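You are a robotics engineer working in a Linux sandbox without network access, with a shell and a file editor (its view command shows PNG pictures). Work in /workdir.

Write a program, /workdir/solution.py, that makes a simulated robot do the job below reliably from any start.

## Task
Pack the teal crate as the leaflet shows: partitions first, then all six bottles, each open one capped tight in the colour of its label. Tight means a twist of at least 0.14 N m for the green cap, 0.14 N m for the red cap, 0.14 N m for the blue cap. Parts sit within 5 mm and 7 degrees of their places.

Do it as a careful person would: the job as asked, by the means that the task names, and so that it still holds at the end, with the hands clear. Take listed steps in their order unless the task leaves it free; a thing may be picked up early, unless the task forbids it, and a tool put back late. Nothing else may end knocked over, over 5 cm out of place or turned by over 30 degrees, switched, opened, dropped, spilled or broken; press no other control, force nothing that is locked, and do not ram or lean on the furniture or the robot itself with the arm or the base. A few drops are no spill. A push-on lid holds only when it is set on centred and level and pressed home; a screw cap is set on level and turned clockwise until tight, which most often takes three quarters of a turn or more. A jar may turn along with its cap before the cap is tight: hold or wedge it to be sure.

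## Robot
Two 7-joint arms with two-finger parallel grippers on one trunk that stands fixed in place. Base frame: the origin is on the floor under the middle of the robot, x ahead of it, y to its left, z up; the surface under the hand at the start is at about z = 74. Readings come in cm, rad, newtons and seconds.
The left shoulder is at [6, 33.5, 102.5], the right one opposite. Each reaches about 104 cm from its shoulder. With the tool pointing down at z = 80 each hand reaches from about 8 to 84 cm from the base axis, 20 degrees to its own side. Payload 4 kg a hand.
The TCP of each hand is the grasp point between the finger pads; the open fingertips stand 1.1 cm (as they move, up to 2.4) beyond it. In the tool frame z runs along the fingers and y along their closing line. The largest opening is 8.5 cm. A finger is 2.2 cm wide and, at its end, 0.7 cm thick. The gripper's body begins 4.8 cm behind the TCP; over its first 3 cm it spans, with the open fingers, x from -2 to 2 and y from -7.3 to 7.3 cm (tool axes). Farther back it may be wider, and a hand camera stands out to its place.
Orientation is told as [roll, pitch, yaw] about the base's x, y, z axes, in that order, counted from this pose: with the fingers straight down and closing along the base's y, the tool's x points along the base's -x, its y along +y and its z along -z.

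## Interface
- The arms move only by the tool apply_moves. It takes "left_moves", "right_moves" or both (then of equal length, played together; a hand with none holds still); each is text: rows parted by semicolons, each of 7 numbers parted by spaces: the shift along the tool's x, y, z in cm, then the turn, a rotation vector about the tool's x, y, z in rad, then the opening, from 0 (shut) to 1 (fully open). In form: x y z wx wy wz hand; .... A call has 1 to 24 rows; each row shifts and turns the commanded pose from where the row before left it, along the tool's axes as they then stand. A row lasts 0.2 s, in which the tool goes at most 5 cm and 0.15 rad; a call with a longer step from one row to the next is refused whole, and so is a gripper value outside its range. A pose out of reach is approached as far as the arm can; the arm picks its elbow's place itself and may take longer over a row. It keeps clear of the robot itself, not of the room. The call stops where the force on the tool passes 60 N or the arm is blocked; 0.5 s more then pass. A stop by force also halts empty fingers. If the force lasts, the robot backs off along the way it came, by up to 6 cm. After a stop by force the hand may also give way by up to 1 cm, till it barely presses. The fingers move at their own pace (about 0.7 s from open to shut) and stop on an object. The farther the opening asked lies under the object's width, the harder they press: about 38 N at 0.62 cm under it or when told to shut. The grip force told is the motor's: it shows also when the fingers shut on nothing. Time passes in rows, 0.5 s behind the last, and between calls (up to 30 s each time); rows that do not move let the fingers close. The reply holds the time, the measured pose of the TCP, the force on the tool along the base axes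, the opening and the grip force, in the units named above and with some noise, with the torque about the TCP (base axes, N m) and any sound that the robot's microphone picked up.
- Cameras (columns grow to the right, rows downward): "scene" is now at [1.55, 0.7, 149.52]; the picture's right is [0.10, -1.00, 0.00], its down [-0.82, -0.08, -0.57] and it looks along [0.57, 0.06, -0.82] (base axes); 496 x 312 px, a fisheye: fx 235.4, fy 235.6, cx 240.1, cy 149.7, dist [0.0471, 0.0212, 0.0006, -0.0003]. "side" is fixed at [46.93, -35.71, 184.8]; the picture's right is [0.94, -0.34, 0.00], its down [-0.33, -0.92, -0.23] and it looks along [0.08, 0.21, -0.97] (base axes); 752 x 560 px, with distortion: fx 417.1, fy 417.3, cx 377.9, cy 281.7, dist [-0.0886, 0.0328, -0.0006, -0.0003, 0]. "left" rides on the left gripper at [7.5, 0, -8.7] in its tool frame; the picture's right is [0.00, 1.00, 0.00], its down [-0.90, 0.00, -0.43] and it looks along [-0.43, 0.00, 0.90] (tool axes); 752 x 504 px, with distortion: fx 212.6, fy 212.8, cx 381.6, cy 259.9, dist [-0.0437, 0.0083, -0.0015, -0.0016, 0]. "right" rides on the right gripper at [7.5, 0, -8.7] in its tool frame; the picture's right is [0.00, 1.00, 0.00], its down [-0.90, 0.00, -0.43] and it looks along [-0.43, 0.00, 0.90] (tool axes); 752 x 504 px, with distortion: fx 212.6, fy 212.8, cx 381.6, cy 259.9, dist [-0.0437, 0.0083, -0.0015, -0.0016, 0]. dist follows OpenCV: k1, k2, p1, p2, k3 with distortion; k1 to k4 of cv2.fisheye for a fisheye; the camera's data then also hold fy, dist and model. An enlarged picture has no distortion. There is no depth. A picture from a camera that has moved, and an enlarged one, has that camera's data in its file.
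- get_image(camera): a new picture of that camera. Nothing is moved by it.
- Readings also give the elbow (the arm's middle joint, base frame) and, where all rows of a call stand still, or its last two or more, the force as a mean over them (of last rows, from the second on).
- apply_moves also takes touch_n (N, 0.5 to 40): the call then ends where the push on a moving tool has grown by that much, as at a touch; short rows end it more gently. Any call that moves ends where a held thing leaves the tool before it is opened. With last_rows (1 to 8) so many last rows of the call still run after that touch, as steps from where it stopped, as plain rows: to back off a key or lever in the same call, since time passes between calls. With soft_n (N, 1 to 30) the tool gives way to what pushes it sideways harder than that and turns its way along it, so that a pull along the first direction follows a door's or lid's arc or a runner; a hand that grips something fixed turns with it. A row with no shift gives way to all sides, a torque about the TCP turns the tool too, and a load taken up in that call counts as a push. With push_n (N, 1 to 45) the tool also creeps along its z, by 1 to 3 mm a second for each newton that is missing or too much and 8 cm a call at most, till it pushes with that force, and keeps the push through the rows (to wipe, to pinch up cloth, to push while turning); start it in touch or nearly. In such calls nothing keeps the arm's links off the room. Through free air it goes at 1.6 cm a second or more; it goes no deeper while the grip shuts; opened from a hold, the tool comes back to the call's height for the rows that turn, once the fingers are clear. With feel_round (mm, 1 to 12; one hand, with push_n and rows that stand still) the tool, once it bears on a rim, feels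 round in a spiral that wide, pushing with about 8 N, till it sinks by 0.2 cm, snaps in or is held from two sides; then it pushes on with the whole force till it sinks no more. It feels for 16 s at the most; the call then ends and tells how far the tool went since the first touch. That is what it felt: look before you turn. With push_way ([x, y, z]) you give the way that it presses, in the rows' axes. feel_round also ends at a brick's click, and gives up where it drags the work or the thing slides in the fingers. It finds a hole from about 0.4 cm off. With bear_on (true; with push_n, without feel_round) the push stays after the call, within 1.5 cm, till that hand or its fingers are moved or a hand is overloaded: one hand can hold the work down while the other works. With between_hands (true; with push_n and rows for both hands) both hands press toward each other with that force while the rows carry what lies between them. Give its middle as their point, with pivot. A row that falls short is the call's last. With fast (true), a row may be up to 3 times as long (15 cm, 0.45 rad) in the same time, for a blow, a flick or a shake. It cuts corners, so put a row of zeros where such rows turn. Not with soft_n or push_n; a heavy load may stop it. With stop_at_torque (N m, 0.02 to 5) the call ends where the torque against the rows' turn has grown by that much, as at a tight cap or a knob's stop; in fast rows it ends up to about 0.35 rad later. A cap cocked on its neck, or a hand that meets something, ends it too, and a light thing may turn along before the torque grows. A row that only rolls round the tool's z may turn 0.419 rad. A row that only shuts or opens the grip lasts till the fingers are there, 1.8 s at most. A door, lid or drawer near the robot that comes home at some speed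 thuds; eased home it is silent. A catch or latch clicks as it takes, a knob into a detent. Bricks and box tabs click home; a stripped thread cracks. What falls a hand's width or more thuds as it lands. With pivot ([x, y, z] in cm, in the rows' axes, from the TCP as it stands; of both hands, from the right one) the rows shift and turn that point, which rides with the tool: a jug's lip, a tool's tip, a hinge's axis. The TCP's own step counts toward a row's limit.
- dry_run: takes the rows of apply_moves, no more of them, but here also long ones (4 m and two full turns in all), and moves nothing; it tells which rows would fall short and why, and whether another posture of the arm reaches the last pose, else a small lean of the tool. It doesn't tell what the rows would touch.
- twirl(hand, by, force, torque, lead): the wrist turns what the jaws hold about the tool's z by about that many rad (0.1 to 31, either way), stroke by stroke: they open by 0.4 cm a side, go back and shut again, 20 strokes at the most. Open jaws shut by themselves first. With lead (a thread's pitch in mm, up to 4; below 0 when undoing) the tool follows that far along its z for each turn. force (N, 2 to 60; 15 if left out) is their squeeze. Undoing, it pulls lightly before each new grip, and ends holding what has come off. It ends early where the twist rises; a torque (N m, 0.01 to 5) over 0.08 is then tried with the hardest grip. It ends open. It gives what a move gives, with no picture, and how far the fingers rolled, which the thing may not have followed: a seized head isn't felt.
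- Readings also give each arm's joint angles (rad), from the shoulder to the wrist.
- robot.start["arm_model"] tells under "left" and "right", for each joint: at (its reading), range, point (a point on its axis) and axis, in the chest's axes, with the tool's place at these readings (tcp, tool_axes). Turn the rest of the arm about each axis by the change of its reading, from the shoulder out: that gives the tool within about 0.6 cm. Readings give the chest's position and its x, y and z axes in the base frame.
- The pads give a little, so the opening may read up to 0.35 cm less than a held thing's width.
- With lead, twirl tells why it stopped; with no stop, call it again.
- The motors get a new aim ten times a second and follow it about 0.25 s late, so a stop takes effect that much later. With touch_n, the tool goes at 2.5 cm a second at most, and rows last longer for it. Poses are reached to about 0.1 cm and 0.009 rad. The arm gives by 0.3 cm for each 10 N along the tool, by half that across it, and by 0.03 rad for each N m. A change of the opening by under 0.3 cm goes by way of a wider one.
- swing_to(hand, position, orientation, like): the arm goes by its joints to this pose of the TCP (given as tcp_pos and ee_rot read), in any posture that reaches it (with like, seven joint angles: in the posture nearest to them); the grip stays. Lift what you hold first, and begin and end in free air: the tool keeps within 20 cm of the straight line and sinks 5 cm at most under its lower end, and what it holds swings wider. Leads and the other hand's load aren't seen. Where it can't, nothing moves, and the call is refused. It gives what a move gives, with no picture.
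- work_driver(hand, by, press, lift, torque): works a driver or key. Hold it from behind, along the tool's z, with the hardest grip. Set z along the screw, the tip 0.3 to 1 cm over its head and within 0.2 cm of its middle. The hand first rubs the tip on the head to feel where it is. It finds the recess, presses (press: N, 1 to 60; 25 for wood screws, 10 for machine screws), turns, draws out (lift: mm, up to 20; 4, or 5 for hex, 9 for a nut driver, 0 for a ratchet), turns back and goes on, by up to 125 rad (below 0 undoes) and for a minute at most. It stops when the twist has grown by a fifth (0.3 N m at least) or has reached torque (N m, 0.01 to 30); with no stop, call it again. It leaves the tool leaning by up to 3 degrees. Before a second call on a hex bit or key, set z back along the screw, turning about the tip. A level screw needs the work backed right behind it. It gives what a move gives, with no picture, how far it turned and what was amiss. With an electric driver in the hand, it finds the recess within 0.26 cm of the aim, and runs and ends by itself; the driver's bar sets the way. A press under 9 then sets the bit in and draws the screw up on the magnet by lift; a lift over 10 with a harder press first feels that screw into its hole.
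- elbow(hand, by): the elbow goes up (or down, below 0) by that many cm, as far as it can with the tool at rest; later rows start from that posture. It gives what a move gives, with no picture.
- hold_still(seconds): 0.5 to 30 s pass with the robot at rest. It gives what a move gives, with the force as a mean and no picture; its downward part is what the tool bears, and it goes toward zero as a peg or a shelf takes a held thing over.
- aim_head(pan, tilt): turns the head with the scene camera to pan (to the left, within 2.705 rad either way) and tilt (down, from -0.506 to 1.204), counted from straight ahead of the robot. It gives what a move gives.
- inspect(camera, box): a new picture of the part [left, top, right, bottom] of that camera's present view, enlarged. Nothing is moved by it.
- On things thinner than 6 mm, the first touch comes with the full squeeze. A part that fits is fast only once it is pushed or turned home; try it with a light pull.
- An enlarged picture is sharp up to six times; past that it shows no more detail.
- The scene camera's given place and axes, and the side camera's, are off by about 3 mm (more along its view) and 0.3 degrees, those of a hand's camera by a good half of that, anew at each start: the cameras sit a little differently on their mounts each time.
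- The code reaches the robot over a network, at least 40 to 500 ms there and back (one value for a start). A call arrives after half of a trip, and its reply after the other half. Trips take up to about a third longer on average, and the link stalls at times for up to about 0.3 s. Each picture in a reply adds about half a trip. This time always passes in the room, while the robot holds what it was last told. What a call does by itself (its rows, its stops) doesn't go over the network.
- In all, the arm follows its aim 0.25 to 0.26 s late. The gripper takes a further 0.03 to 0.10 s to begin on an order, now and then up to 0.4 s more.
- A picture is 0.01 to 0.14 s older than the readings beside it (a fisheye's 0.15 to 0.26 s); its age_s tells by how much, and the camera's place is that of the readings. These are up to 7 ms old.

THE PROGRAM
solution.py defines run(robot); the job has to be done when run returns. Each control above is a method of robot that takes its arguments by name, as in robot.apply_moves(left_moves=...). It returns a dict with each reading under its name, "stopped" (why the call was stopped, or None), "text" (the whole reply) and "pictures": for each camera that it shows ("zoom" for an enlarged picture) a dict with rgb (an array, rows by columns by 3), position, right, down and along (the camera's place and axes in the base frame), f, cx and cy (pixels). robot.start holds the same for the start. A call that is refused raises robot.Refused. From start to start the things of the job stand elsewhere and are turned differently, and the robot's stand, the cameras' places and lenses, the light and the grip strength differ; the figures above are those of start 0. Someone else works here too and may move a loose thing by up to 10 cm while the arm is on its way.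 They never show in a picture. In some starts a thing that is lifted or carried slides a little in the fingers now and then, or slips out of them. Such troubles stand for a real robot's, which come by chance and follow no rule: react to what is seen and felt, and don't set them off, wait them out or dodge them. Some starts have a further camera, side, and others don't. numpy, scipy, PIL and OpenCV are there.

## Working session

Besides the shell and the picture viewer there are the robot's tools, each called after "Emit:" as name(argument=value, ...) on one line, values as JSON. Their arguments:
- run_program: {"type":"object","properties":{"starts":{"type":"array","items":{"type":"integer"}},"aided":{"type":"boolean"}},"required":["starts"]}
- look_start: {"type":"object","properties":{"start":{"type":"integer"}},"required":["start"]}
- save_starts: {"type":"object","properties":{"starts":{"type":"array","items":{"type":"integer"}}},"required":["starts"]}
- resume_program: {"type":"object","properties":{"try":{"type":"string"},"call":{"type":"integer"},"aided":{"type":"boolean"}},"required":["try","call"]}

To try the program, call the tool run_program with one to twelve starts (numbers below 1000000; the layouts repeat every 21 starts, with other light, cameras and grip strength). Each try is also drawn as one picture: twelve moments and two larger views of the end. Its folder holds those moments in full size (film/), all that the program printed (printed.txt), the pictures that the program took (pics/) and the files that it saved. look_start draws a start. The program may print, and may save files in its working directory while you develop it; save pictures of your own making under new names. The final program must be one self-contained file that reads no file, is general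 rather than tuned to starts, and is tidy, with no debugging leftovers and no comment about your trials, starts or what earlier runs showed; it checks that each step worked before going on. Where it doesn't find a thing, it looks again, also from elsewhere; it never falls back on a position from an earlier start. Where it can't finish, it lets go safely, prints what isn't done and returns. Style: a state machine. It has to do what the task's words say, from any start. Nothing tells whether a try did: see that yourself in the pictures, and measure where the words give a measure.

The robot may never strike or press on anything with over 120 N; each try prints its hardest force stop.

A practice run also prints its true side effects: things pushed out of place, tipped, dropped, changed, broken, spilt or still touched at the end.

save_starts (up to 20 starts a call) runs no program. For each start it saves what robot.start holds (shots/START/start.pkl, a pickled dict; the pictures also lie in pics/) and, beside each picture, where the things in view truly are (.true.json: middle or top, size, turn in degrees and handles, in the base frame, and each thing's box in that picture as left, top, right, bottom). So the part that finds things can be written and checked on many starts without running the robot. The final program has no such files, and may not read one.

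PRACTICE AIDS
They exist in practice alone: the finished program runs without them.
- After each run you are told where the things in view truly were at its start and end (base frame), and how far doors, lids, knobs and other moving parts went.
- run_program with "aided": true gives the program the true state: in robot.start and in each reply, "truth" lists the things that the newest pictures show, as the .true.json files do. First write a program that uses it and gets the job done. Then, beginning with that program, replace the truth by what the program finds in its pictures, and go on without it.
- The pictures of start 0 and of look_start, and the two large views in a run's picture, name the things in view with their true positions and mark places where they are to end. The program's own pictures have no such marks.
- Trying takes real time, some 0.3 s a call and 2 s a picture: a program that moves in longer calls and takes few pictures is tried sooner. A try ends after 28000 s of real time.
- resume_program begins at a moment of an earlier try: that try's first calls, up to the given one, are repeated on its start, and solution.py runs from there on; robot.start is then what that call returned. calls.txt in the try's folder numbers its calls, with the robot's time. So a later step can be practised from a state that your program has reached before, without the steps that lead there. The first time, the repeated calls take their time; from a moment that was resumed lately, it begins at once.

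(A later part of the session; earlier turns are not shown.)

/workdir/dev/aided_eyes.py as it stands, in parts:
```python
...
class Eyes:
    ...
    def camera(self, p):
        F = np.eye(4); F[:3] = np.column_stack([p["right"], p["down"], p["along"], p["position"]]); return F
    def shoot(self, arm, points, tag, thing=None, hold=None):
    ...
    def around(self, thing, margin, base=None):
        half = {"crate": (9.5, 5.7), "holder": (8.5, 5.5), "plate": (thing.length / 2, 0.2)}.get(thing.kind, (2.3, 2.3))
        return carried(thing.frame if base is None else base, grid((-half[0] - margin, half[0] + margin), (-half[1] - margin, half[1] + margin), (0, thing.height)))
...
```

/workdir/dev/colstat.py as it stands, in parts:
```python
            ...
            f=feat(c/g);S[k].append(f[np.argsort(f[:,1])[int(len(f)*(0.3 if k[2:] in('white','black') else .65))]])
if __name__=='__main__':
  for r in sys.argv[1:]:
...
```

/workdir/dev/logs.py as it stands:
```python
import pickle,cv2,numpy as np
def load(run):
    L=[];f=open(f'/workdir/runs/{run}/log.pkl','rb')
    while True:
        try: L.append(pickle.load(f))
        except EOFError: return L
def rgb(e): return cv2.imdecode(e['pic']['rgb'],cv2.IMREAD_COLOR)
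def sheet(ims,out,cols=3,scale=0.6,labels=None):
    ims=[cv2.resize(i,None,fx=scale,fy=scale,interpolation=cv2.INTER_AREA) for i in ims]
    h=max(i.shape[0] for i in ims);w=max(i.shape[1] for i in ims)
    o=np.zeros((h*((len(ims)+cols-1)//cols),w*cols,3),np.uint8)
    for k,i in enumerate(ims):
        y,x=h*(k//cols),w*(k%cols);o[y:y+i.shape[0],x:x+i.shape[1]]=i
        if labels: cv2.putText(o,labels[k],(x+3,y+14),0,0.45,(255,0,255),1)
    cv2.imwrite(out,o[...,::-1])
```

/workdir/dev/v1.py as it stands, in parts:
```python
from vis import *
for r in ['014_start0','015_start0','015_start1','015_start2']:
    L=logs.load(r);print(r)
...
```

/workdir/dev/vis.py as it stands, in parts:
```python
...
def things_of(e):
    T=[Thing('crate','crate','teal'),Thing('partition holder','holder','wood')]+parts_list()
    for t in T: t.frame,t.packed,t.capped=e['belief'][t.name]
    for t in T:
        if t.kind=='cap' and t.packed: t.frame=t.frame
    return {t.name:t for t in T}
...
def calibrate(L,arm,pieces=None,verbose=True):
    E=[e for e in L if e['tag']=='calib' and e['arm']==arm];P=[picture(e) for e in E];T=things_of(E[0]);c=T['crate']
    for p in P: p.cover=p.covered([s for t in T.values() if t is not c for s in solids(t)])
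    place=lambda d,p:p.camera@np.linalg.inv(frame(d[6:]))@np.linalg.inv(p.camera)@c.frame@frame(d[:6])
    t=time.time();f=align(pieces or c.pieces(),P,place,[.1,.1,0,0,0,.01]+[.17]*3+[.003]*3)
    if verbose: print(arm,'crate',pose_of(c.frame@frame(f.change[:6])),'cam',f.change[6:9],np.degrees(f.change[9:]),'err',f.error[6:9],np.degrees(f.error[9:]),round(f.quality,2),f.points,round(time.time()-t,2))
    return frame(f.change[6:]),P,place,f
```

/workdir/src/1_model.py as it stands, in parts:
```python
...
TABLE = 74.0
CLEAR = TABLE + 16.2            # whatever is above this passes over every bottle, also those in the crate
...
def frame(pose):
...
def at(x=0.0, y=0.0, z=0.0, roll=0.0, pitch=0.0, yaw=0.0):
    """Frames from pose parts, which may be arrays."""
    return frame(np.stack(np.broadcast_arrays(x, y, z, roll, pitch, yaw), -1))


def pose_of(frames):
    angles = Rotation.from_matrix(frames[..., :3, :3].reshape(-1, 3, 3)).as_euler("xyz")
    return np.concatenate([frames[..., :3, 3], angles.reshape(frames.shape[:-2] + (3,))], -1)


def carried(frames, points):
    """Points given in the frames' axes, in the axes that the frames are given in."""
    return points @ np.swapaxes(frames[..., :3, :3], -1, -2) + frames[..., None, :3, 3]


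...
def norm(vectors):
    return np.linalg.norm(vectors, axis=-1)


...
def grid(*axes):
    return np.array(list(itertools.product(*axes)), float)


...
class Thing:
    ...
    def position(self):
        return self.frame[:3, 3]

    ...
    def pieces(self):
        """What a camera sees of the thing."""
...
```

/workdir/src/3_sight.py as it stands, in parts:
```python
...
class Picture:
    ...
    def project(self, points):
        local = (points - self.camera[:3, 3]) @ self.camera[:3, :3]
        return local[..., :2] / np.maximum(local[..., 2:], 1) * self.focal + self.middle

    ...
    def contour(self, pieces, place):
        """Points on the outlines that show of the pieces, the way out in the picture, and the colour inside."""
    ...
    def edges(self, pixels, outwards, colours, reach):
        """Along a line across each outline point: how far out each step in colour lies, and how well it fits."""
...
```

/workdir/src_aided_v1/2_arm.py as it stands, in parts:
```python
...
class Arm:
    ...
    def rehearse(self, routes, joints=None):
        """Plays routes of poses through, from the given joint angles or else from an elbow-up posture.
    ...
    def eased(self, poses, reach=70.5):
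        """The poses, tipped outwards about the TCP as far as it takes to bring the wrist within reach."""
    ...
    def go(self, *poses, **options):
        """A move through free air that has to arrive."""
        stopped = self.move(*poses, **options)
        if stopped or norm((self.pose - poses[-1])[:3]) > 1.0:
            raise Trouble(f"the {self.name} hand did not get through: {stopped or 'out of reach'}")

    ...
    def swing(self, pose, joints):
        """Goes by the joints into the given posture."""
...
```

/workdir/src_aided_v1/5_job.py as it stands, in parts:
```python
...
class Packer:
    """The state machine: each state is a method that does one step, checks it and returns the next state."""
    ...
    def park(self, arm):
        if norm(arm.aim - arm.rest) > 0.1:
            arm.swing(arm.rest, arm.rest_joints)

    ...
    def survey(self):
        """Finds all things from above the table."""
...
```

View /workdir/tmp/a.png

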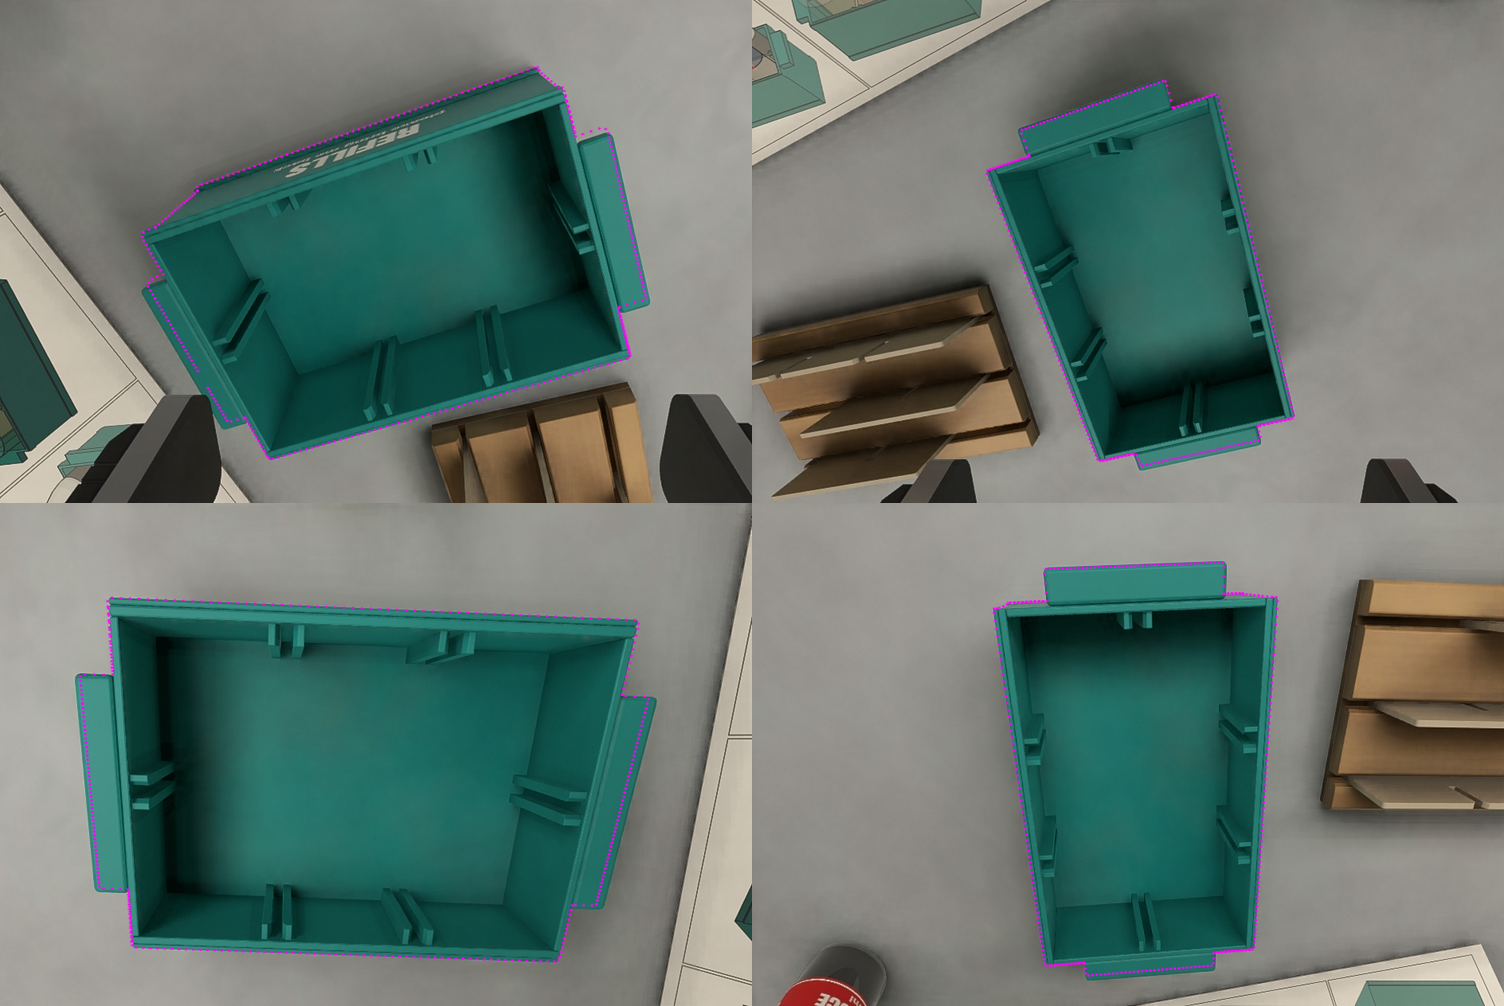

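```bash
cd /workdir && cat > dev/dims.py <<'EOF'
from vis import *
from scipy.optimize import least_squares
def sdist(p,corners,px):
    out=[]
    for C in corners:
        u=p.project(C);o=cv2.convexHull(np.float32(u),returnPoints=False)[:,0];s=np.roll(u[o],-1,0)-u[o];n=s[:,::-1]*(1,-1)/(norm(s)[:,None]+1e-9)
        out.append((px@n.T-(n*u[o]).sum(1)).max(1))
    return np.min(out,0)
def found(p,pieces,F,reach=8,least=0.6):
    P,o,c=p.contour(pieces,F);u=p.project(carried(F,P));off,st=p.edges(u,o,c,reach);k=st.argmax(1);i=np.arange(len(k));ok=st[i,k]>least
    return (u+o*off[i,k][:,None])[ok]
if __name__=='__main__':
    D=[];x0=[];cams=[]
    for ri,r in enumerate(['014_start0','015_start1','015_start2']):
        L=logs.load(r)
        for ai,a in enumerate(('left','right')):
            C,P,place,f=calibrate(L,a,verbose=False);cams.append(f.change[6:])
            c=things_of(L[4])['crate']
            for p in P: D.append((ri,2*ri+ai,p,p.camera.copy(),found(p,c.pieces(),place(f.change,p))))
        x0.append(pose_of(c.frame@frame(f.change[:6]))[[0,1,5]])
    d0=np.array([8.25,5.55,6.8, 9.5,3.6,5.6,6.3, 8.25,5.7,6.3,6.75, 8.25,5.7,0.1,0.5])
    def res(x):
        d=x[:15];out=[]
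        B=[grid((-d[0],d[0]),(-d[1],d[1]),(0,d[2]))]+[grid((-a,a),(-b,b),(l,h)) for a,b,l,h in d[3:].reshape(-1,4)]
        for ri,ci,p,cam,px in D:
            q=x[15+3*ri:18+3*ri];F=at(q[0],q[1],74,yaw=q[2]);p.camera=cam@frame(x[24+6*ci:30+6*ci])
            out.append(sdist(p,[carried(F,b) for b in B],px))
        out.append((x[:15]-d0)/0.1);out.append((x[24:].reshape(-1,6)/([.17]*3+[.003]*3)).ravel())
        return np.concatenate(out)
    s=least_squares(res,np.r_[d0,np.ravel(x0),np.ravel(cams)],loss='cauchy',f_scale=0.7,x_scale='jac',max_nfev=25)
    np.set_printoptions(precision=3)
    print(s.x[:3],s.x[3:15].reshape(-1,4),s.x[15:24].reshape(-1,3),s.x[24:].reshape(-1,6)*[1,1,1,57.3,57.3,57.3],sep='\n');print(np.percentile(abs(s.fun),[50,75,90,97]))
EOF
time python dev/dims.py
```

```text
[8.207 5.472 6.462]
[[ 9.501  3.582  6.087  6.331]
 [ 8.183  5.686  6.093  6.47 ]
 [ 8.225  5.68  -0.033  0.485]]
[[55.851 -3.011  2.456]
 [55.732  3.535 -3.016]
 [67.895 -1.984  2.96 ]]
[[-0.082  0.009  0.286 -0.129  0.235  0.025]
 [-0.062 -0.122  0.173 -0.043  0.207 -0.265]
 [ 0.255  0.08  -0.081  0.007 -0.144  0.254]
 [ 0.104  0.052  0.086  0.045 -0.423  0.339]
 [ 0.127  0.007  0.003 -0.069  0.123  0.033]
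 [ 0.065 -0.064  0.016  0.283 -0.136 -0.024]]
[0.236 0.446 0.821 1.683]
real	0m33.210s
user	0m33.943s
sys	0m0.930s
```

```bash
cd /workdir && cat > dev/collect.py <<'EOF'

def fisheye(w, cam, P):
    l = carried(np.linalg.inv(cam), P); r = norm(l[:, :2]); t = np.arctan2(r, l[:, 2]); k = w["dist"]
    return l[:, :2] / r[:, None] * (t * (1 + k[0] * t ** 2 + k[1] * t ** 4 + k[2] * t ** 6 + k[3] * t ** 8))[:, None] * w["f"] + (w["cx"], w["cy"])

def run(robot):
    pk = Packer(robot); eyes = pk.eyes
    pickle.dump({k: v for k, v in robot.start.items()}, open("start.pkl", "wb"))
    def head(tag, boxes):
        r = robot.aim_head(pan=0.0, tilt=0.9)
        print(list(r), list(r.get("pictures", {})))
        w = (r.get("pictures") or robot.get_image(camera="scene")["pictures"])["scene"]
        print({k: v for k, v in w.items() if k != "rgb"})
        for P in boxes:
            uv = fisheye(w, eyes.camera(w), P); lo, hi = np.clip(uv.min(0), 0, None), np.minimum(uv.max(0), (495, 311))
            z = robot.inspect(camera="scene", box=[int(v) for v in (*lo, *hi)])
            p = dict(z["pictures"]["zoom"]); print(p["rgb"].shape, p["f"]); p["rgb"] = cv2.imencode(".png", p["rgb"])[1]
            pickle.dump(dict(pic=p, arm="scene", tag=tag, joints=[a.joints for a in pk.arms], hands=[(a.pose, a.width) for a in pk.arms], truth=z.get("truth"), seen=list(eyes.seen), name=None,
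                             belief={t.name: (t.frame, t.packed, t.capped) for t in pk.things}), open("log.pkl", "ab"))
    pk.survey()
    head("head", [grid((40, 65, 90), (-62, 0, 56), (74, 88)), grid((40, 90), (-62, 4), (74, 88)), grid((40, 90), (-8, 56), (74, 88))])
    def view(arm, thing, turn, height, lean, first, tag, margin=1.5, roll=0.0):
        target = thing.position + (0, 0, thing.height / 2)
        out = target - arm.shoulder
        pose = np.array([0, 0, 0, roll, -lean, np.arctan2(out[1], out[0]) + turn]); F = frame(pose)
        ray = F[:3, :3] @ np.array([0.2, 0, -0.98])
        cam = target - ray * (TABLE + height + 8.7 - target[2]) / -ray[2]
        pose[:3] = cam - F[:3, :3] @ (-7.5, 0, 8.7)
        pose[2] = max(pose[2], CLEAR + 4)
        pose = arm.eased(pose)
        q, strain = arm.rehearse(pose[None, None])
        if not np.isfinite(strain[0]): print("skip", thing.name, turn, lean); return
        try: arm.swing(pose, q[0, 0]) if first else arm.go(pose, pace=4)
        except Trouble as e: print(e); return
        eyes.shoot(arm, eyes.around(thing, margin), tag, thing)
    for arm in pk.arms:
        for i, (turn, height, lean, roll) in enumerate(((0.7, 22, 0.0, 0.0), (1.6, 24, 0.0, 0.35), (2.4, 21, -0.2, 0.15), (3.14, 25, -0.45, 0), (4.0, 21, 0.0, 0), (4.8, 24, 0.0, -0.4), (5.6, 22, 0.3, 0))):
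            view(arm, pk.crate, turn, height, lean, i == 0, "calib", roll=roll)
        for thing in pk.things[1:]:
            if (thing.position[1] > -5) == (arm.side > 0) and thing.kind != "plate":
                view(arm, thing, 1.5, 22, 0.0, False, "close", 3)
                view(arm, thing, 4.6, 24, 0.25, False, "close", 3)
        head("head2", [grid((40, 65, 90), (-62, 0, 56), (74, 88))])
        pk.park(arm)
EOF
cat src/1_model.py src/2_arm.py dev/aided_eyes.py src/4_plan.py src/5_job.py dev/collect.py > solution.py
```

```text
(no output)
```

Emit:
run_program(starts=[21,22,23,24,25,26,27,28,29,30,31], aided=true)

```text
start 21: the program ran to its end; ended at 206 s after 92 calls; force stops 0; side effects: none; picture: runs/017_start21/film.png
truly, at the start (base frame, cm): refill crate middle [55.8, -3.1, 77.4], turned 141.0 degrees; long partition middle [75.5, 20.3, 77.6], turned -70.0 degrees; short partition middle [67.7, 19.6, 77.6], turned -70.0 degrees; short partition middle [72.6, 17.1, 77.6], turned -70.0 degrees; ketchup bottle middle [60.2, 41.1, 81.2], turned 128.0 degrees; fish sauce bottle middle [54.9, -24.5, 81.2], turned 137.0 degrees; chilli sauce bottle middle [51.1, 17.9, 81.2], turned -31.0 degrees; vinegar bottle middle [84.9, -32.2, 81.0], turned -37.0 degrees; soy sauce bottle middle [73.0, 2.9, 81.0], turned -70.0 degrees; cooking oil bottle middle [68.8, -50.3, 81.0], turned 22.0 degrees; green cap middle [62.3, -44.9, 74.8], turned -9.0 degrees; red cap middle [49.7, -37.0, 74.8], turned 55.0 degrees; blue cap middle [71.3, -4.7, 74.8], turned -30.0 degrees; partition holder middle [72.0, 19.0, 75.0], turned -70.0 degrees
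truly, at the end (base frame, cm): refill crate middle [55.8, -3.1, 77.4], turned 141.0 degrees; long partition middle [75.5, 20.3, 77.6], turned -70.0 degrees; short partition middle [67.7, 19.6, 77.6], turned -70.0 degrees; short partition middle [72.6, 17.1, 77.6], turned -70.0 degrees; ketchup bottle middle [60.2, 41.1, 81.2], turned 128.0 degrees; fish sauce bottle middle [54.9, -24.5, 81.2], turned 137.0 degrees; chilli sauce bottle middle [51.1, 17.9, 81.2], turned -31.0 degrees; vinegar bottle middle [84.9, -32.2, 81.0], turned -37.0 degrees; soy sauce bottle middle [73.0, 2.9, 81.0], turned -70.0 degrees; cooking oil bottle middle [68.8, -50.3, 81.0], turned 22.0 degrees; green cap middle [62.3, -44.9, 74.8], turned -9.0 degrees; red cap middle [49.7, -37.0, 74.8], turned 55.0 degrees; blue cap middle [71.3, -4.7, 74.8], turned -30.0 degrees
['stopped', 'text', 'time_s', 'left_tcp_pos', 'left_ee_rot', 'left_ft_force', 'left_torque', 'left_grip_width', 'left_gripper_force', 'left_joint angles', 'left_elbow', 'right_tcp_pos', 'right_ee_rot', 'right_ft_force', 'right_torque', 'right_grip_width', 'right_gripper_force', 'right_joint angles', 'right_elbow', 'chest position', 'chest axes', 'head pan, tilt', 'truth', 'pictures'] []
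{'position': array([  1.96,  -0.01, 149.99]), 'right': array([-0., -1.,  0.]), 'down': array([-0.78,  0.  , -0.62]), 'along': array([ 0.62, -0.  , -0.78]), 'f': 235.4, 'cx': 240.1, 'cy': 149.7, 'fy': 235.6, 'dist': array([ 0.05,  0.02,  0.  , -0.  ]), 'model': 'fisheye', 'age_s': 0.193}
(496, 496, 3) 296.7
(496, 496, 3) 529.5
(496, 496, 3) 547.9
the left hand did not get through: out of reach
the left hand did not get through: out of reach
the left hand did not get through: out of reach
['stopped', 'text', 'time_s', 'left_tcp_pos', 'left_ee_rot', 'left_ft_force', 'left_torque', 'left_grip_width', 'left_gripper_force', 'left_joint angles', 'left_elbow', 'right_tcp_pos', 'right_ee_rot', 'right_ft_force', 'right_torque', 'right_grip_width', 'right_gripper_force', 'right_joint angles', 'right_elbow', 'chest position', 'chest axes', 'head pan, tilt', 'truth', 'pictures'] []
{'position': array([  1.96,  -0.01, 149.99]), 'right': array([-0., -1.,  0.]), 'down': array([-0.78,  0.  , -0.62]), 'along': array([ 0.62, -0.  , -0.78]), 'f': 235.4, 'cx': 240.1, 'cy': 149.7, 'fy': 235.6, 'dist': array([ 0.05,  0.02,  0.  , -0.  ]), 'model': 'fisheye', 'age_s': 0.191}
(496, 496, 3) 296.7
the right hand did not get through: out of reach
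the right hand did not get through: out of reach
['stopped', 'text', 'time_s', 'left_tcp_pos', 'left_ee_rot', 'left_ft_force', 'left_torque', 'left_grip_width', 'left_gripper_force', 'left_joint angles', 'left_elbow', 'right_tcp_pos', 'right_ee_rot', 'right_ft_force', 'right_torque', 'right_grip_width', 'right_gripper_force', 'right_joint angles', 'right_elbow', 'chest position', 'chest axes', 'head pan, tilt', 'truth', 'pictures'] []
{'position': array([  1.96,  -0.01, 149.99]), 'right': array([-0., -1.,  0.]), 'down': array([-0.78,  0.  , -0.62]), 'along': array([ 0.62, -0.  , -0.78]), 'f': 235.4, 'cx': 240.1, 'cy': 149.7, 'fy': 235.6, 'dist': array([ 0.05,  0.02,  0.  , -0.  ]), 'model': 'fisheye', 'age_s': 0.188}
(496, 496, 3) 296.7

start 22: the program ran to its end; ended at 220 s after 92 calls; force stops 0; side effects: none; picture: runs/017_start22/film.png
truly, at the start (base frame, cm): refill crate middle [55.7, 3.6, 77.4], turned -172.0 degrees; long partition middle [69.0, 29.0, 77.6], turned -78.0 degrees; short partition middle [61.2, 29.3, 77.6], turned -78.0 degrees; short partition middle [65.7, 26.2, 77.6], turned -78.0 degrees; ketchup bottle middle [47.7, 44.5, 81.2], turned -157.0 degrees; fish sauce bottle middle [47.9, 30.7, 81.2], turned 75.0 degrees; chilli sauce bottle middle [60.3, 48.7, 81.2], turned 154.0 degrees; vinegar bottle middle [56.8, -8.7, 81.0], turned -159.0 degrees; soy sauce bottle middle [54.6, -25.4, 81.0], turned 105.0 degrees; cooking oil bottle middle [49.3, -15.2, 81.0], turned 79.0 degrees; green cap middle [66.7, -8.0, 74.8], turned -23.0 degrees; red cap middle [74.4, -12.3, 74.8], turned -42.0 degrees; blue cap middle [73.0, -29.2, 74.8], turned 132.0 degrees; partition holder middle [65.3, 28.2, 75.0],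 turned -78.0 degrees
truly, at the end (base frame, cm): refill crate middle [55.7, 3.6, 77.4], turned -172.0 degrees; long partition middle [69.0, 29.0, 77.6], turned -78.0 degrees; short partition middle [61.2, 29.3, 77.6], turned -78.0 degrees; short partition middle [65.7, 26.2, 77.6], turned -78.0 degrees; ketchup bottle middle [47.7, 44.5, 81.2], turned -157.0 degrees; fish sauce bottle middle [47.9, 30.7, 81.2], turned 75.0 degrees; chilli sauce bottle middle [60.3, 48.7, 81.2], turned 154.0 degrees; vinegar bottle middle [56.8, -8.7, 81.0], turned -159.0 degrees; soy sauce bottle middle [54.6, -25.4, 81.0], turned 105.0 degrees; cooking oil bottle middle [49.3, -15.2, 81.0], turned 79.0 degrees; green cap middle [66.7, -8.0, 74.8], turned -23.0 degrees; red cap middle [74.4, -12.3, 74.8], turned -42.0 degrees; blue cap middle [73.0, -29.2, 74.8], turned 132.0 degrees
['stopped', 'text', 'time_s', 'left_tcp_pos', 'left_ee_rot', 'left_ft_force', 'left_torque', 'left_grip_width', 'left_gripper_force', 'left_joint angles', 'left_elbow', 'right_tcp_pos', 'right_ee_rot', 'right_ft_force', 'right_torque', 'right_grip_width', 'right_gripper_force', 'right_joint angles', 'right_elbow', 'chest position', 'chest axes', 'head pan, tilt', 'truth', 'pictures'] []
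{'position': array([  2.02,   0.  , 149.9 ]), 'right': array([ 0., -1.,  0.]), 'down': array([-0.78, -0.  , -0.62]), 'along': array([ 0.62,  0.  , -0.78]), 'f': 235.4, 'cx': 240.1, 'cy': 149.7, 'fy': 235.6, 'dist': array([ 0.05,  0.02,  0.  , -0.  ]), 'model': 'fisheye', 'age_s': 0.213}
(496, 496, 3) 296.4
(496, 496, 3) 531.3
(496, 496, 3) 545.4
['stopped', 'text', 'time_s', 'left_tcp_pos', 'left_ee_rot', 'left_ft_force', 'left_torque', 'left_grip_width', 'left_gripper_force', 'left_joint angles', 'left_elbow', 'right_tcp_pos', 'right_ee_rot', 'right_ft_force', 'right_torque', 'right_grip_width', 'right_gripper_force', 'right_joint angles', 'right_elbow', 'chest position', 'chest axes', 'head pan, tilt', 'truth', 'pictures'] []
{'position': array([  2.02,   0.  , 149.9 ]), 'right': array([ 0., -1.,  0.]), 'down': array([-0.78, -0.  , -0.62]), 'along': array([ 0.62,  0.  , -0.78]), 'f': 235.4, 'cx': 240.1, 'cy': 149.7, 'fy': 235.6, 'dist': array([ 0.05,  0.02,  0.  , -0.  ]), 'model': 'fisheye', 'age_s': 0.229}
(496, 496, 3) 296.4
the right hand did not get through: out of reach
the right hand did not get through: out of reach
the right hand did not get through: out of reach
['stopped', 'text', 'time_s', 'left_tcp_pos', 'left_ee_rot', 'left_ft_force', 'left_torque', 'left_grip_width', 'left_gripper_force', 'left_joint angles', 'left_elbow', 'right_tcp_pos', 'right_ee_rot', 'right_ft_force', 'right_torque', 'right_grip_width', 'right_gripper_force', 'right_joint angles', 'right_elbow', 'chest position', 'chest axes', 'head pan, tilt', 'truth', 'pictures'] []
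{'position': array([  2.02,   0.  , 149.9 ]), 'right': array([ 0., -1.,  0.]), 'down': array([-0.78, -0.  , -0.62]), 'along': array([ 0.62,  0.  , -0.78]), 'f': 235.4, 'cx': 240.1, 'cy': 149.7, 'fy': 235.6, 'dist': array([ 0.05,  0.02,  0.  , -0.  ]), 'model': 'fisheye', 'age_s': 0.222}
(496, 496, 3) 296.4

start 23: the program ran to its end; ended at 213 s after 91 calls; force stops 0; side effects: none; picture: runs/017_start23/film.png
truly, at the start (base frame, cm): refill crate middle [67.9, -2.0, 77.4], turned 170.0 degrees; long partition middle [72.6, 16.9, 77.6], turned -104.0 degrees; short partition middle [65.7, 20.7, 77.6], turned -104.0 degrees; short partition middle [68.4, 15.9, 77.6], turned -104.0 degrees; ketchup bottle middle [76.0, 37.9, 81.2], turned 27.0 degrees; fish sauce bottle middle [52.5, 20.3, 81.2], turned 46.0 degrees; chilli sauce bottle middle [54.3, 34.3, 81.2], turned -7.0 degrees; vinegar bottle middle [57.2, -53.6, 81.0], turned -36.0 degrees; soy sauce bottle middle [75.9, -22.5, 81.0], turned -3.0 degrees; cooking oil bottle middle [66.2, -41.0, 81.0], turned -145.0 degrees; green cap middle [46.3, -32.0, 74.8], turned -6.0 degrees; red cap middle [57.6, -39.6, 74.8], turned 29.0 degrees; blue cap middle [79.5, -38.3, 74.8], turned 67.0 degrees; partition holder middle [68.9, 17.8, 75.0], turned -104.0 degrees
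truly, at the end (base frame, cm): refill crate middle [67.9, -2.0, 77.4], turned 170.0 degrees; long partition middle [72.6, 16.9, 77.6], turned -104.0 degrees; short partition middle [65.7, 20.7, 77.6], turned -104.0 degrees; short partition middle [68.4, 15.9, 77.6], turned -104.0 degrees; ketchup bottle middle [76.0, 37.9, 81.2], turned 27.0 degrees; fish sauce bottle middle [52.5, 20.3, 81.2], turned 46.0 degrees; chilli sauce bottle middle [54.3, 34.3, 81.2], turned -7.0 degrees; vinegar bottle middle [57.2, -53.6, 81.0], turned -36.0 degrees; soy sauce bottle middle [75.9, -22.5, 81.0], turned -3.0 degrees; cooking oil bottle middle [66.2, -41.0, 81.0], turned -145.0 degrees; green cap middle [46.3, -32.0, 74.8], turned -6.0 degrees; red cap middle [57.6, -39.6, 74.8], turned 29.0 degrees; blue cap middle [79.5, -38.3, 74.8], turned 67.0 degrees
['stopped', 'text', 'time_s', 'left_tcp_pos', 'left_ee_rot', 'left_ft_force', 'left_torque', 'left_grip_width', 'left_gripper_force', 'left_joint angles', 'left_elbow', 'right_tcp_pos', 'right_ee_rot', 'right_ft_force', 'right_torque', 'right_grip_width', 'right_gripper_force', 'right_joint angles', 'right_elbow', 'chest position', 'chest axes', 'head pan, tilt', 'truth', 'pictures'] []
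{'position': array([  1.96,  -0.  , 149.99]), 'right': array([ 0., -1.,  0.]), 'down': array([-0.78,  0.  , -0.62]), 'along': array([ 0.62,  0.  , -0.78]), 'f': 235.4, 'cx': 240.1, 'cy': 149.7, 'fy': 235.6, 'dist': array([ 0.05,  0.02,  0.  , -0.  ]), 'model': 'fisheye', 'age_s': 0.192}
(496, 496, 3) 296.7
(496, 496, 3) 531.9
(496, 496, 3) 547.9
the left hand did not get through: out of reach
the left hand did not get through: out of reach
['stopped', 'text', 'time_s', 'left_tcp_pos', 'left_ee_rot', 'left_ft_force', 'left_torque', 'left_grip_width', 'left_gripper_force', 'left_joint angles', 'left_elbow', 'right_tcp_pos', 'right_ee_rot', 'right_ft_force', 'right_torque', 'right_grip_width', 'right_gripper_force', 'right_joint angles', 'right_elbow', 'chest position', 'chest axes', 'head pan, tilt', 'truth', 'pictures'] []
{'position': array([  1.96,  -0.  , 149.99]), 'right': array([ 0., -1.,  0.]), 'down': array([-0.78,  0.  , -0.62]), 'along': array([ 0.62,  0.  , -0.78]), 'f': 235.4, 'cx': 240.1, 'cy': 149.7, 'fy': 235.6, 'dist': array([ 0.05,  0.02,  0.  , -0.  ]), 'model': 'fisheye', 'age_s': 0.167}
(496, 496, 3) 296.7
the right hand did not get through: out of reach
the right hand did not get through: out of reach
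['stopped', 'text', 'time_s', 'left_tcp_pos', 'left_ee_rot', 'left_ft_force', 'left_torque', 'left_grip_width', 'left_gripper_force', 'left_joint angles', 'left_elbow', 'right_tcp_pos', 'right_ee_rot', 'right_ft_force', 'right_torque', 'right_grip_width', 'right_gripper_force', 'right_joint angles', 'right_elbow', 'chest position', 'chest axes', 'head pan, tilt', 'truth', 'pictures'] []
{'position': array([  1.96,  -0.  , 149.99]), 'right': array([ 0., -1.,  0.]), 'down': array([-0.78,  0.  , -0.62]), 'along': array([ 0.62,  0.  , -0.78]), 'f': 235.4, 'cx': 240.1, 'cy': 149.7, 'fy': 235.6, 'dist': array([ 0.05,  0.02,  0.  , -0.  ]), 'model': 'fisheye', 'age_s': 0.169}
(496, 496, 3) 296.7

start 24: the program ran to its end; ended at 198 s after 86 calls; force stops 0; side effects: none; picture: runs/017_start24/film.png
truly, at the start (base frame, cm): refill crate middle [67.5, -11.5, 77.4], turned -168.0 degrees; long partition middle [73.4, 14.9, 77.6], turned -89.0 degrees; short partition middle [65.8, 16.7, 77.6], turned -89.0 degrees; short partition middle [69.7, 12.8, 77.6], turned -89.0 degrees; ketchup bottle middle [58.8, 10.6, 81.2], turned -128.0 degrees; fish sauce bottle middle [49.6, -3.8, 81.2], turned -66.0 degrees; chilli sauce bottle middle [52.2, 28.9, 81.2], turned 166.0 degrees; vinegar bottle middle [68.2, -24.5, 81.0], turned 8.0 degrees; soy sauce bottle middle [51.0, -14.4, 81.0], turned -23.0 degrees; cooking oil bottle middle [59.1, -32.2, 81.0], turned 57.0 degrees; green cap middle [54.1, -54.6, 74.8], turned -40.0 degrees; red cap middle [73.9, -31.8, 74.8], turned 58.0 degrees; blue cap middle [76.2, -56.9, 74.8], turned 51.0 degrees; partition holder middle [69.6, 14.8, 75.0], turned -89.0 degrees
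truly, at the end (base frame, cm): refill crate middle [67.5, -11.5, 77.4], turned -168.0 degrees; long partition middle [73.4, 14.9, 77.6], turned -89.0 degrees; short partition middle [65.8, 16.7, 77.6], turned -89.0 degrees; short partition middle [69.7, 12.8, 77.6], turned -89.0 degrees; ketchup bottle middle [58.8, 10.6, 81.2], turned -128.0 degrees; fish sauce bottle middle [49.6, -3.8, 81.2], turned -66.0 degrees; chilli sauce bottle middle [52.2, 28.9, 81.2], turned 166.0 degrees; vinegar bottle middle [68.2, -24.5, 81.0], turned 8.0 degrees; soy sauce bottle middle [51.0, -14.4, 81.0], turned -23.0 degrees; cooking oil bottle middle [59.1, -32.2, 81.0], turned 57.0 degrees; green cap middle [54.1, -54.6, 74.8], turned -40.0 degrees; red cap middle [73.9, -31.8, 74.8], turned 58.0 degrees; blue cap middle [76.2, -56.9, 74.8], turned 51.0 degrees
['stopped', 'text', 'time_s', 'left_tcp_pos', 'left_ee_rot', 'left_ft_force', 'left_torque', 'left_grip_width', 'left_gripper_force', 'left_joint angles', 'left_elbow', 'right_tcp_pos', 'right_ee_rot', 'right_ft_force', 'right_torque', 'right_grip_width', 'right_gripper_force', 'right_joint angles', 'right_elbow', 'chest position', 'chest axes', 'head pan, tilt', 'truth', 'pictures'] []
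{'position': array([  1.95,   0.  , 149.98]), 'right': array([ 0., -1.,  0.]), 'down': array([-0.78, -0.  , -0.62]), 'along': array([ 0.62,  0.  , -0.78]), 'f': 235.4, 'cx': 240.1, 'cy': 149.7, 'fy': 235.6, 'dist': array([ 0.05,  0.02,  0.  , -0.  ]), 'model': 'fisheye', 'age_s': 0.181}
(496, 496, 3) 296.4
(496, 496, 3) 531.3
(496, 496, 3) 545.4
skip crate 1.6 0.0
the left hand did not get through: out of reach
skip crate 4.8 0.0
the left hand did not get through: out of reach
the left hand did not get through: out of reach
['stopped', 'text', 'time_s', 'left_tcp_pos', 'left_ee_rot', 'left_ft_force', 'left_torque', 'left_grip_width', 'left_gripper_force', 'left_joint angles', 'left_elbow', 'right_tcp_pos', 'right_ee_rot', 'right_ft_force', 'right_torque', 'right_grip_width', 'right_gripper_force', 'right_joint angles', 'right_elbow', 'chest position', 'chest axes', 'head pan, tilt', 'truth', 'pictures'] []
{'position': array([  1.95,   0.  , 149.98]), 'right': array([ 0., -1.,  0.]), 'down': array([-0.78, -0.  , -0.62]), 'along': array([ 0.62,  0.  , -0.78]), 'f': 235.4, 'cx': 240.1, 'cy': 149.7, 'fy': 235.6, 'dist': array([ 0.05,  0.02,  0.  , -0.  ]), 'model': 'fisheye', 'age_s': 0.192}
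(496, 496, 3) 296.4
the right hand did not get through: out of reach
the right hand did not get through: out of reach
['stopped', 'text', 'time_s', 'left_tcp_pos', 'left_ee_rot', 'left_ft_force', 'left_torque', 'left_grip_width', 'left_gripper_force', 'left_joint angles', 'left_elbow', 'right_tcp_pos', 'right_ee_rot', 'right_ft_force', 'right_torque', 'right_grip_width', 'right_gripper_force', 'right_joint angles', 'right_elbow', 'chest position', 'chest axes', 'head pan, tilt', 'truth', 'pictures'] []
{'position': array([  1.95,   0.  , 149.98]), 'right': array([ 0., -1.,  0.]), 'down': array([-0.78, -0.  , -0.62]), 'along': array([ 0.62,  0.  , -0.78]), 'f': 235.4, 'cx': 240.1, 'cy': 149.7, 'fy': 235.6, 'dist': array([ 0.05,  0.02,  0.  , -0.  ]), 'model': 'fisheye', 'age_s': 0.207}
(496, 496, 3) 296.4

start 25: the program ran to its end; ended at 221 s after 93 calls; force stops 0; side effects: none; picture: runs/017_start25/film.png
truly, at the start (base frame, cm): refill crate middle [59.8, -2.6, 77.4], turned 92.0 degrees; long partition middle [75.5, 30.7, 77.6], turned -80.0 degrees; short partition middle [67.7, 31.4, 77.6], turned -80.0 degrees; short partition middle [72.1, 28.1, 77.6], turned -80.0 degrees; ketchup bottle middle [60.3, 31.6, 81.2], turned -96.0 degrees; fish sauce bottle middle [47.5, 7.9, 81.2], turned 87.0 degrees; chilli sauce bottle middle [51.9, 39.5, 81.2], turned 103.0 degrees; vinegar bottle middle [52.9, -45.7, 81.0], turned -81.0 degrees; soy sauce bottle middle [52.8, -37.9, 81.0], turned -100.0 degrees; cooking oil bottle middle [62.9, -34.3, 81.0], turned -129.0 degrees; green cap middle [71.9, -45.8, 74.8], turned -8.0 degrees; red cap middle [63.4, -42.6, 74.8], turned 84.0 degrees; blue cap middle [51.6, -31.3, 74.8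], turned 1.0 degrees; partition holder middle [71.8, 30.1, 75.0], turned -80.0 degrees
truly, at the end (base frame, cm): refill crate middle [59.8, -2.6, 77.4], turned 92.0 degrees; long partition middle [75.5, 30.7, 77.6], turned -80.0 degrees; short partition middle [67.7, 31.4, 77.6], turned -80.0 degrees; short partition middle [72.1, 28.1, 77.6], turned -80.0 degrees; ketchup bottle middle [60.3, 31.6, 81.2], turned -96.0 degrees; fish sauce bottle middle [47.5, 7.9, 81.2], turned 87.0 degrees; chilli sauce bottle middle [51.9, 39.5, 81.2], turned 103.0 degrees; vinegar bottle middle [52.9, -45.7, 81.0], turned -81.0 degrees; soy sauce bottle middle [52.8, -37.9, 81.0], turned -100.0 degrees; cooking oil bottle middle [62.9, -34.3, 81.0], turned -129.0 degrees; green cap middle [71.9, -45.8, 74.8], turned -8.0 degrees; red cap middle [63.4, -42.6, 74.8], turned 84.0 degrees; blue cap middle [51.6, -31.3, 74.8], turned 1.0 degrees
['stopped', 'text', 'time_s', 'left_tcp_pos', 'left_ee_rot', 'left_ft_force', 'left_torque', 'left_grip_width', 'left_gripper_force', 'left_joint angles', 'left_elbow', 'right_tcp_pos', 'right_ee_rot', 'right_ft_force', 'right_torque', 'right_grip_width', 'right_gripper_force', 'right_joint angles', 'right_elbow', 'chest position', 'chest axes', 'head pan, tilt', 'truth', 'pictures'] []
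{'position': array([  1.94,   0.01, 149.97]), 'right': array([ 0., -1.,  0.]), 'down': array([-0.78, -0.  , -0.62]), 'along': array([ 0.62,  0.  , -0.78]), 'f': 235.4, 'cx': 240.1, 'cy': 149.7, 'fy': 235.6, 'dist': array([ 0.05,  0.02,  0.  , -0.  ]), 'model': 'fisheye', 'age_s': 0.188}
(496, 496, 3) 296.4
(496, 496, 3) 531.3
(496, 496, 3) 544.8
the left hand did not get through: out of reach
['stopped', 'text', 'time_s', 'left_tcp_pos', 'left_ee_rot', 'left_ft_force', 'left_torque', 'left_grip_width', 'left_gripper_force', 'left_joint angles', 'left_elbow', 'right_tcp_pos', 'right_ee_rot', 'right_ft_force', 'right_torque', 'right_grip_width', 'right_gripper_force', 'right_joint angles', 'right_elbow', 'chest position', 'chest axes', 'head pan, tilt', 'truth', 'pictures'] []
{'position': array([  1.94,   0.01, 149.97]), 'right': array([ 0., -1.,  0.]), 'down': array([-0.78, -0.  , -0.62]), 'along': array([ 0.62,  0.  , -0.78]), 'f': 235.4, 'cx': 240.1, 'cy': 149.7, 'fy': 235.6, 'dist': array([ 0.05,  0.02,  0.  , -0.  ]), 'model': 'fisheye', 'age_s': 0.163}
(496, 496, 3) 296.4
the right hand did not get through: out of reach
['stopped', 'text', 'time_s', 'left_tcp_pos', 'left_ee_rot', 'left_ft_force', 'left_torque', 'left_grip_width', 'left_gripper_force', 'left_joint angles', 'left_elbow', 'right_tcp_pos', 'right_ee_rot', 'right_ft_force', 'right_torque', 'right_grip_width', 'right_gripper_force', 'right_joint angles', 'right_elbow', 'chest position', 'chest axes', 'head pan, tilt', 'truth', 'pictures'] []
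{'position': array([  1.94,   0.01, 149.97]), 'right': array([ 0., -1.,  0.]), 'down': array([-0.78, -0.  , -0.62]), 'along': array([ 0.62,  0.  , -0.78]), 'f': 235.4, 'cx': 240.1, 'cy': 149.7, 'fy': 235.6, 'dist': array([ 0.05,  0.02,  0.  , -0.  ]), 'model': 'fisheye', 'age_s': 0.166}
(496, 496, 3) 296.4

start 26: the program ran to its end; ended at 218 s after 96 calls; force stops 0; side effects: none; picture: runs/017_start26/film.png
truly, at the start (base frame, cm): refill crate middle [60.6, 1.9, 77.4], turned 33.0 degrees; long partition middle [67.5, 25.1, 77.6], turned -67.0 degrees; short partition middle [59.7, 24.0, 77.6], turned -67.0 degrees; short partition middle [64.8, 21.8, 77.6], turned -67.0 degrees; ketchup bottle middle [50.1, 32.6, 81.2], turned -50.0 degrees; fish sauce bottle middle [42.9, 8.7, 81.2], turned 73.0 degrees; chilli sauce bottle middle [46.8, 45.2, 81.2], turned -27.0 degrees; vinegar bottle middle [56.4, -18.3, 81.0], turned -176.0 degrees; soy sauce bottle middle [64.0, -32.9, 81.0], turned 68.0 degrees; cooking oil bottle middle [73.4, -14.5, 81.0], turned -71.0 degrees; green cap middle [44.5, -12.4, 74.8], turned -147.0 degrees; red cap middle [68.7, -23.5, 74.8], turned -57.0 degrees; blue cap middle [45.5, 1.0, 74.8], turned 23.0 degrees; partition holder middle [64.0, 23.6, 75.0], turned -67.0 degrees
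truly, at the end (base frame, cm): refill crate middle [60.6, 1.9, 77.4], turned 33.0 degrees; long partition middle [67.5, 25.1, 77.6], turned -67.0 degrees; short partition middle [59.7, 24.0, 77.6], turned -67.0 degrees; short partition middle [64.8, 21.8, 77.6], turned -67.0 degrees; ketchup bottle middle [50.1, 32.6, 81.2], turned -50.0 degrees; fish sauce bottle middle [42.9, 8.7, 81.2], turned 73.0 degrees; chilli sauce bottle middle [46.8, 45.2, 81.2], turned -27.0 degrees; vinegar bottle middle [56.4, -18.3, 81.0], turned -176.0 degrees; soy sauce bottle middle [64.0, -32.9, 81.0], turned 68.0 degrees; cooking oil bottle middle [73.4, -14.5, 81.0], turned -71.0 degrees; green cap middle [44.5, -12.4, 74.8], turned -147.0 degrees; red cap middle [68.7, -23.5, 74.8], turned -57.0 degrees; blue cap middle [45.5, 1.0, 74.8], turned 23.0 degrees
['stopped', 'text', 'time_s', 'left_tcp_pos', 'left_ee_rot', 'left_ft_force', 'left_torque', 'left_grip_width', 'left_gripper_force', 'left_joint angles', 'left_elbow', 'right_tcp_pos', 'right_ee_rot', 'right_ft_force', 'right_torque', 'right_grip_width', 'right_gripper_force', 'right_joint angles', 'right_elbow', 'chest position', 'chest axes', 'head pan, tilt', 'truth', 'pictures'] []
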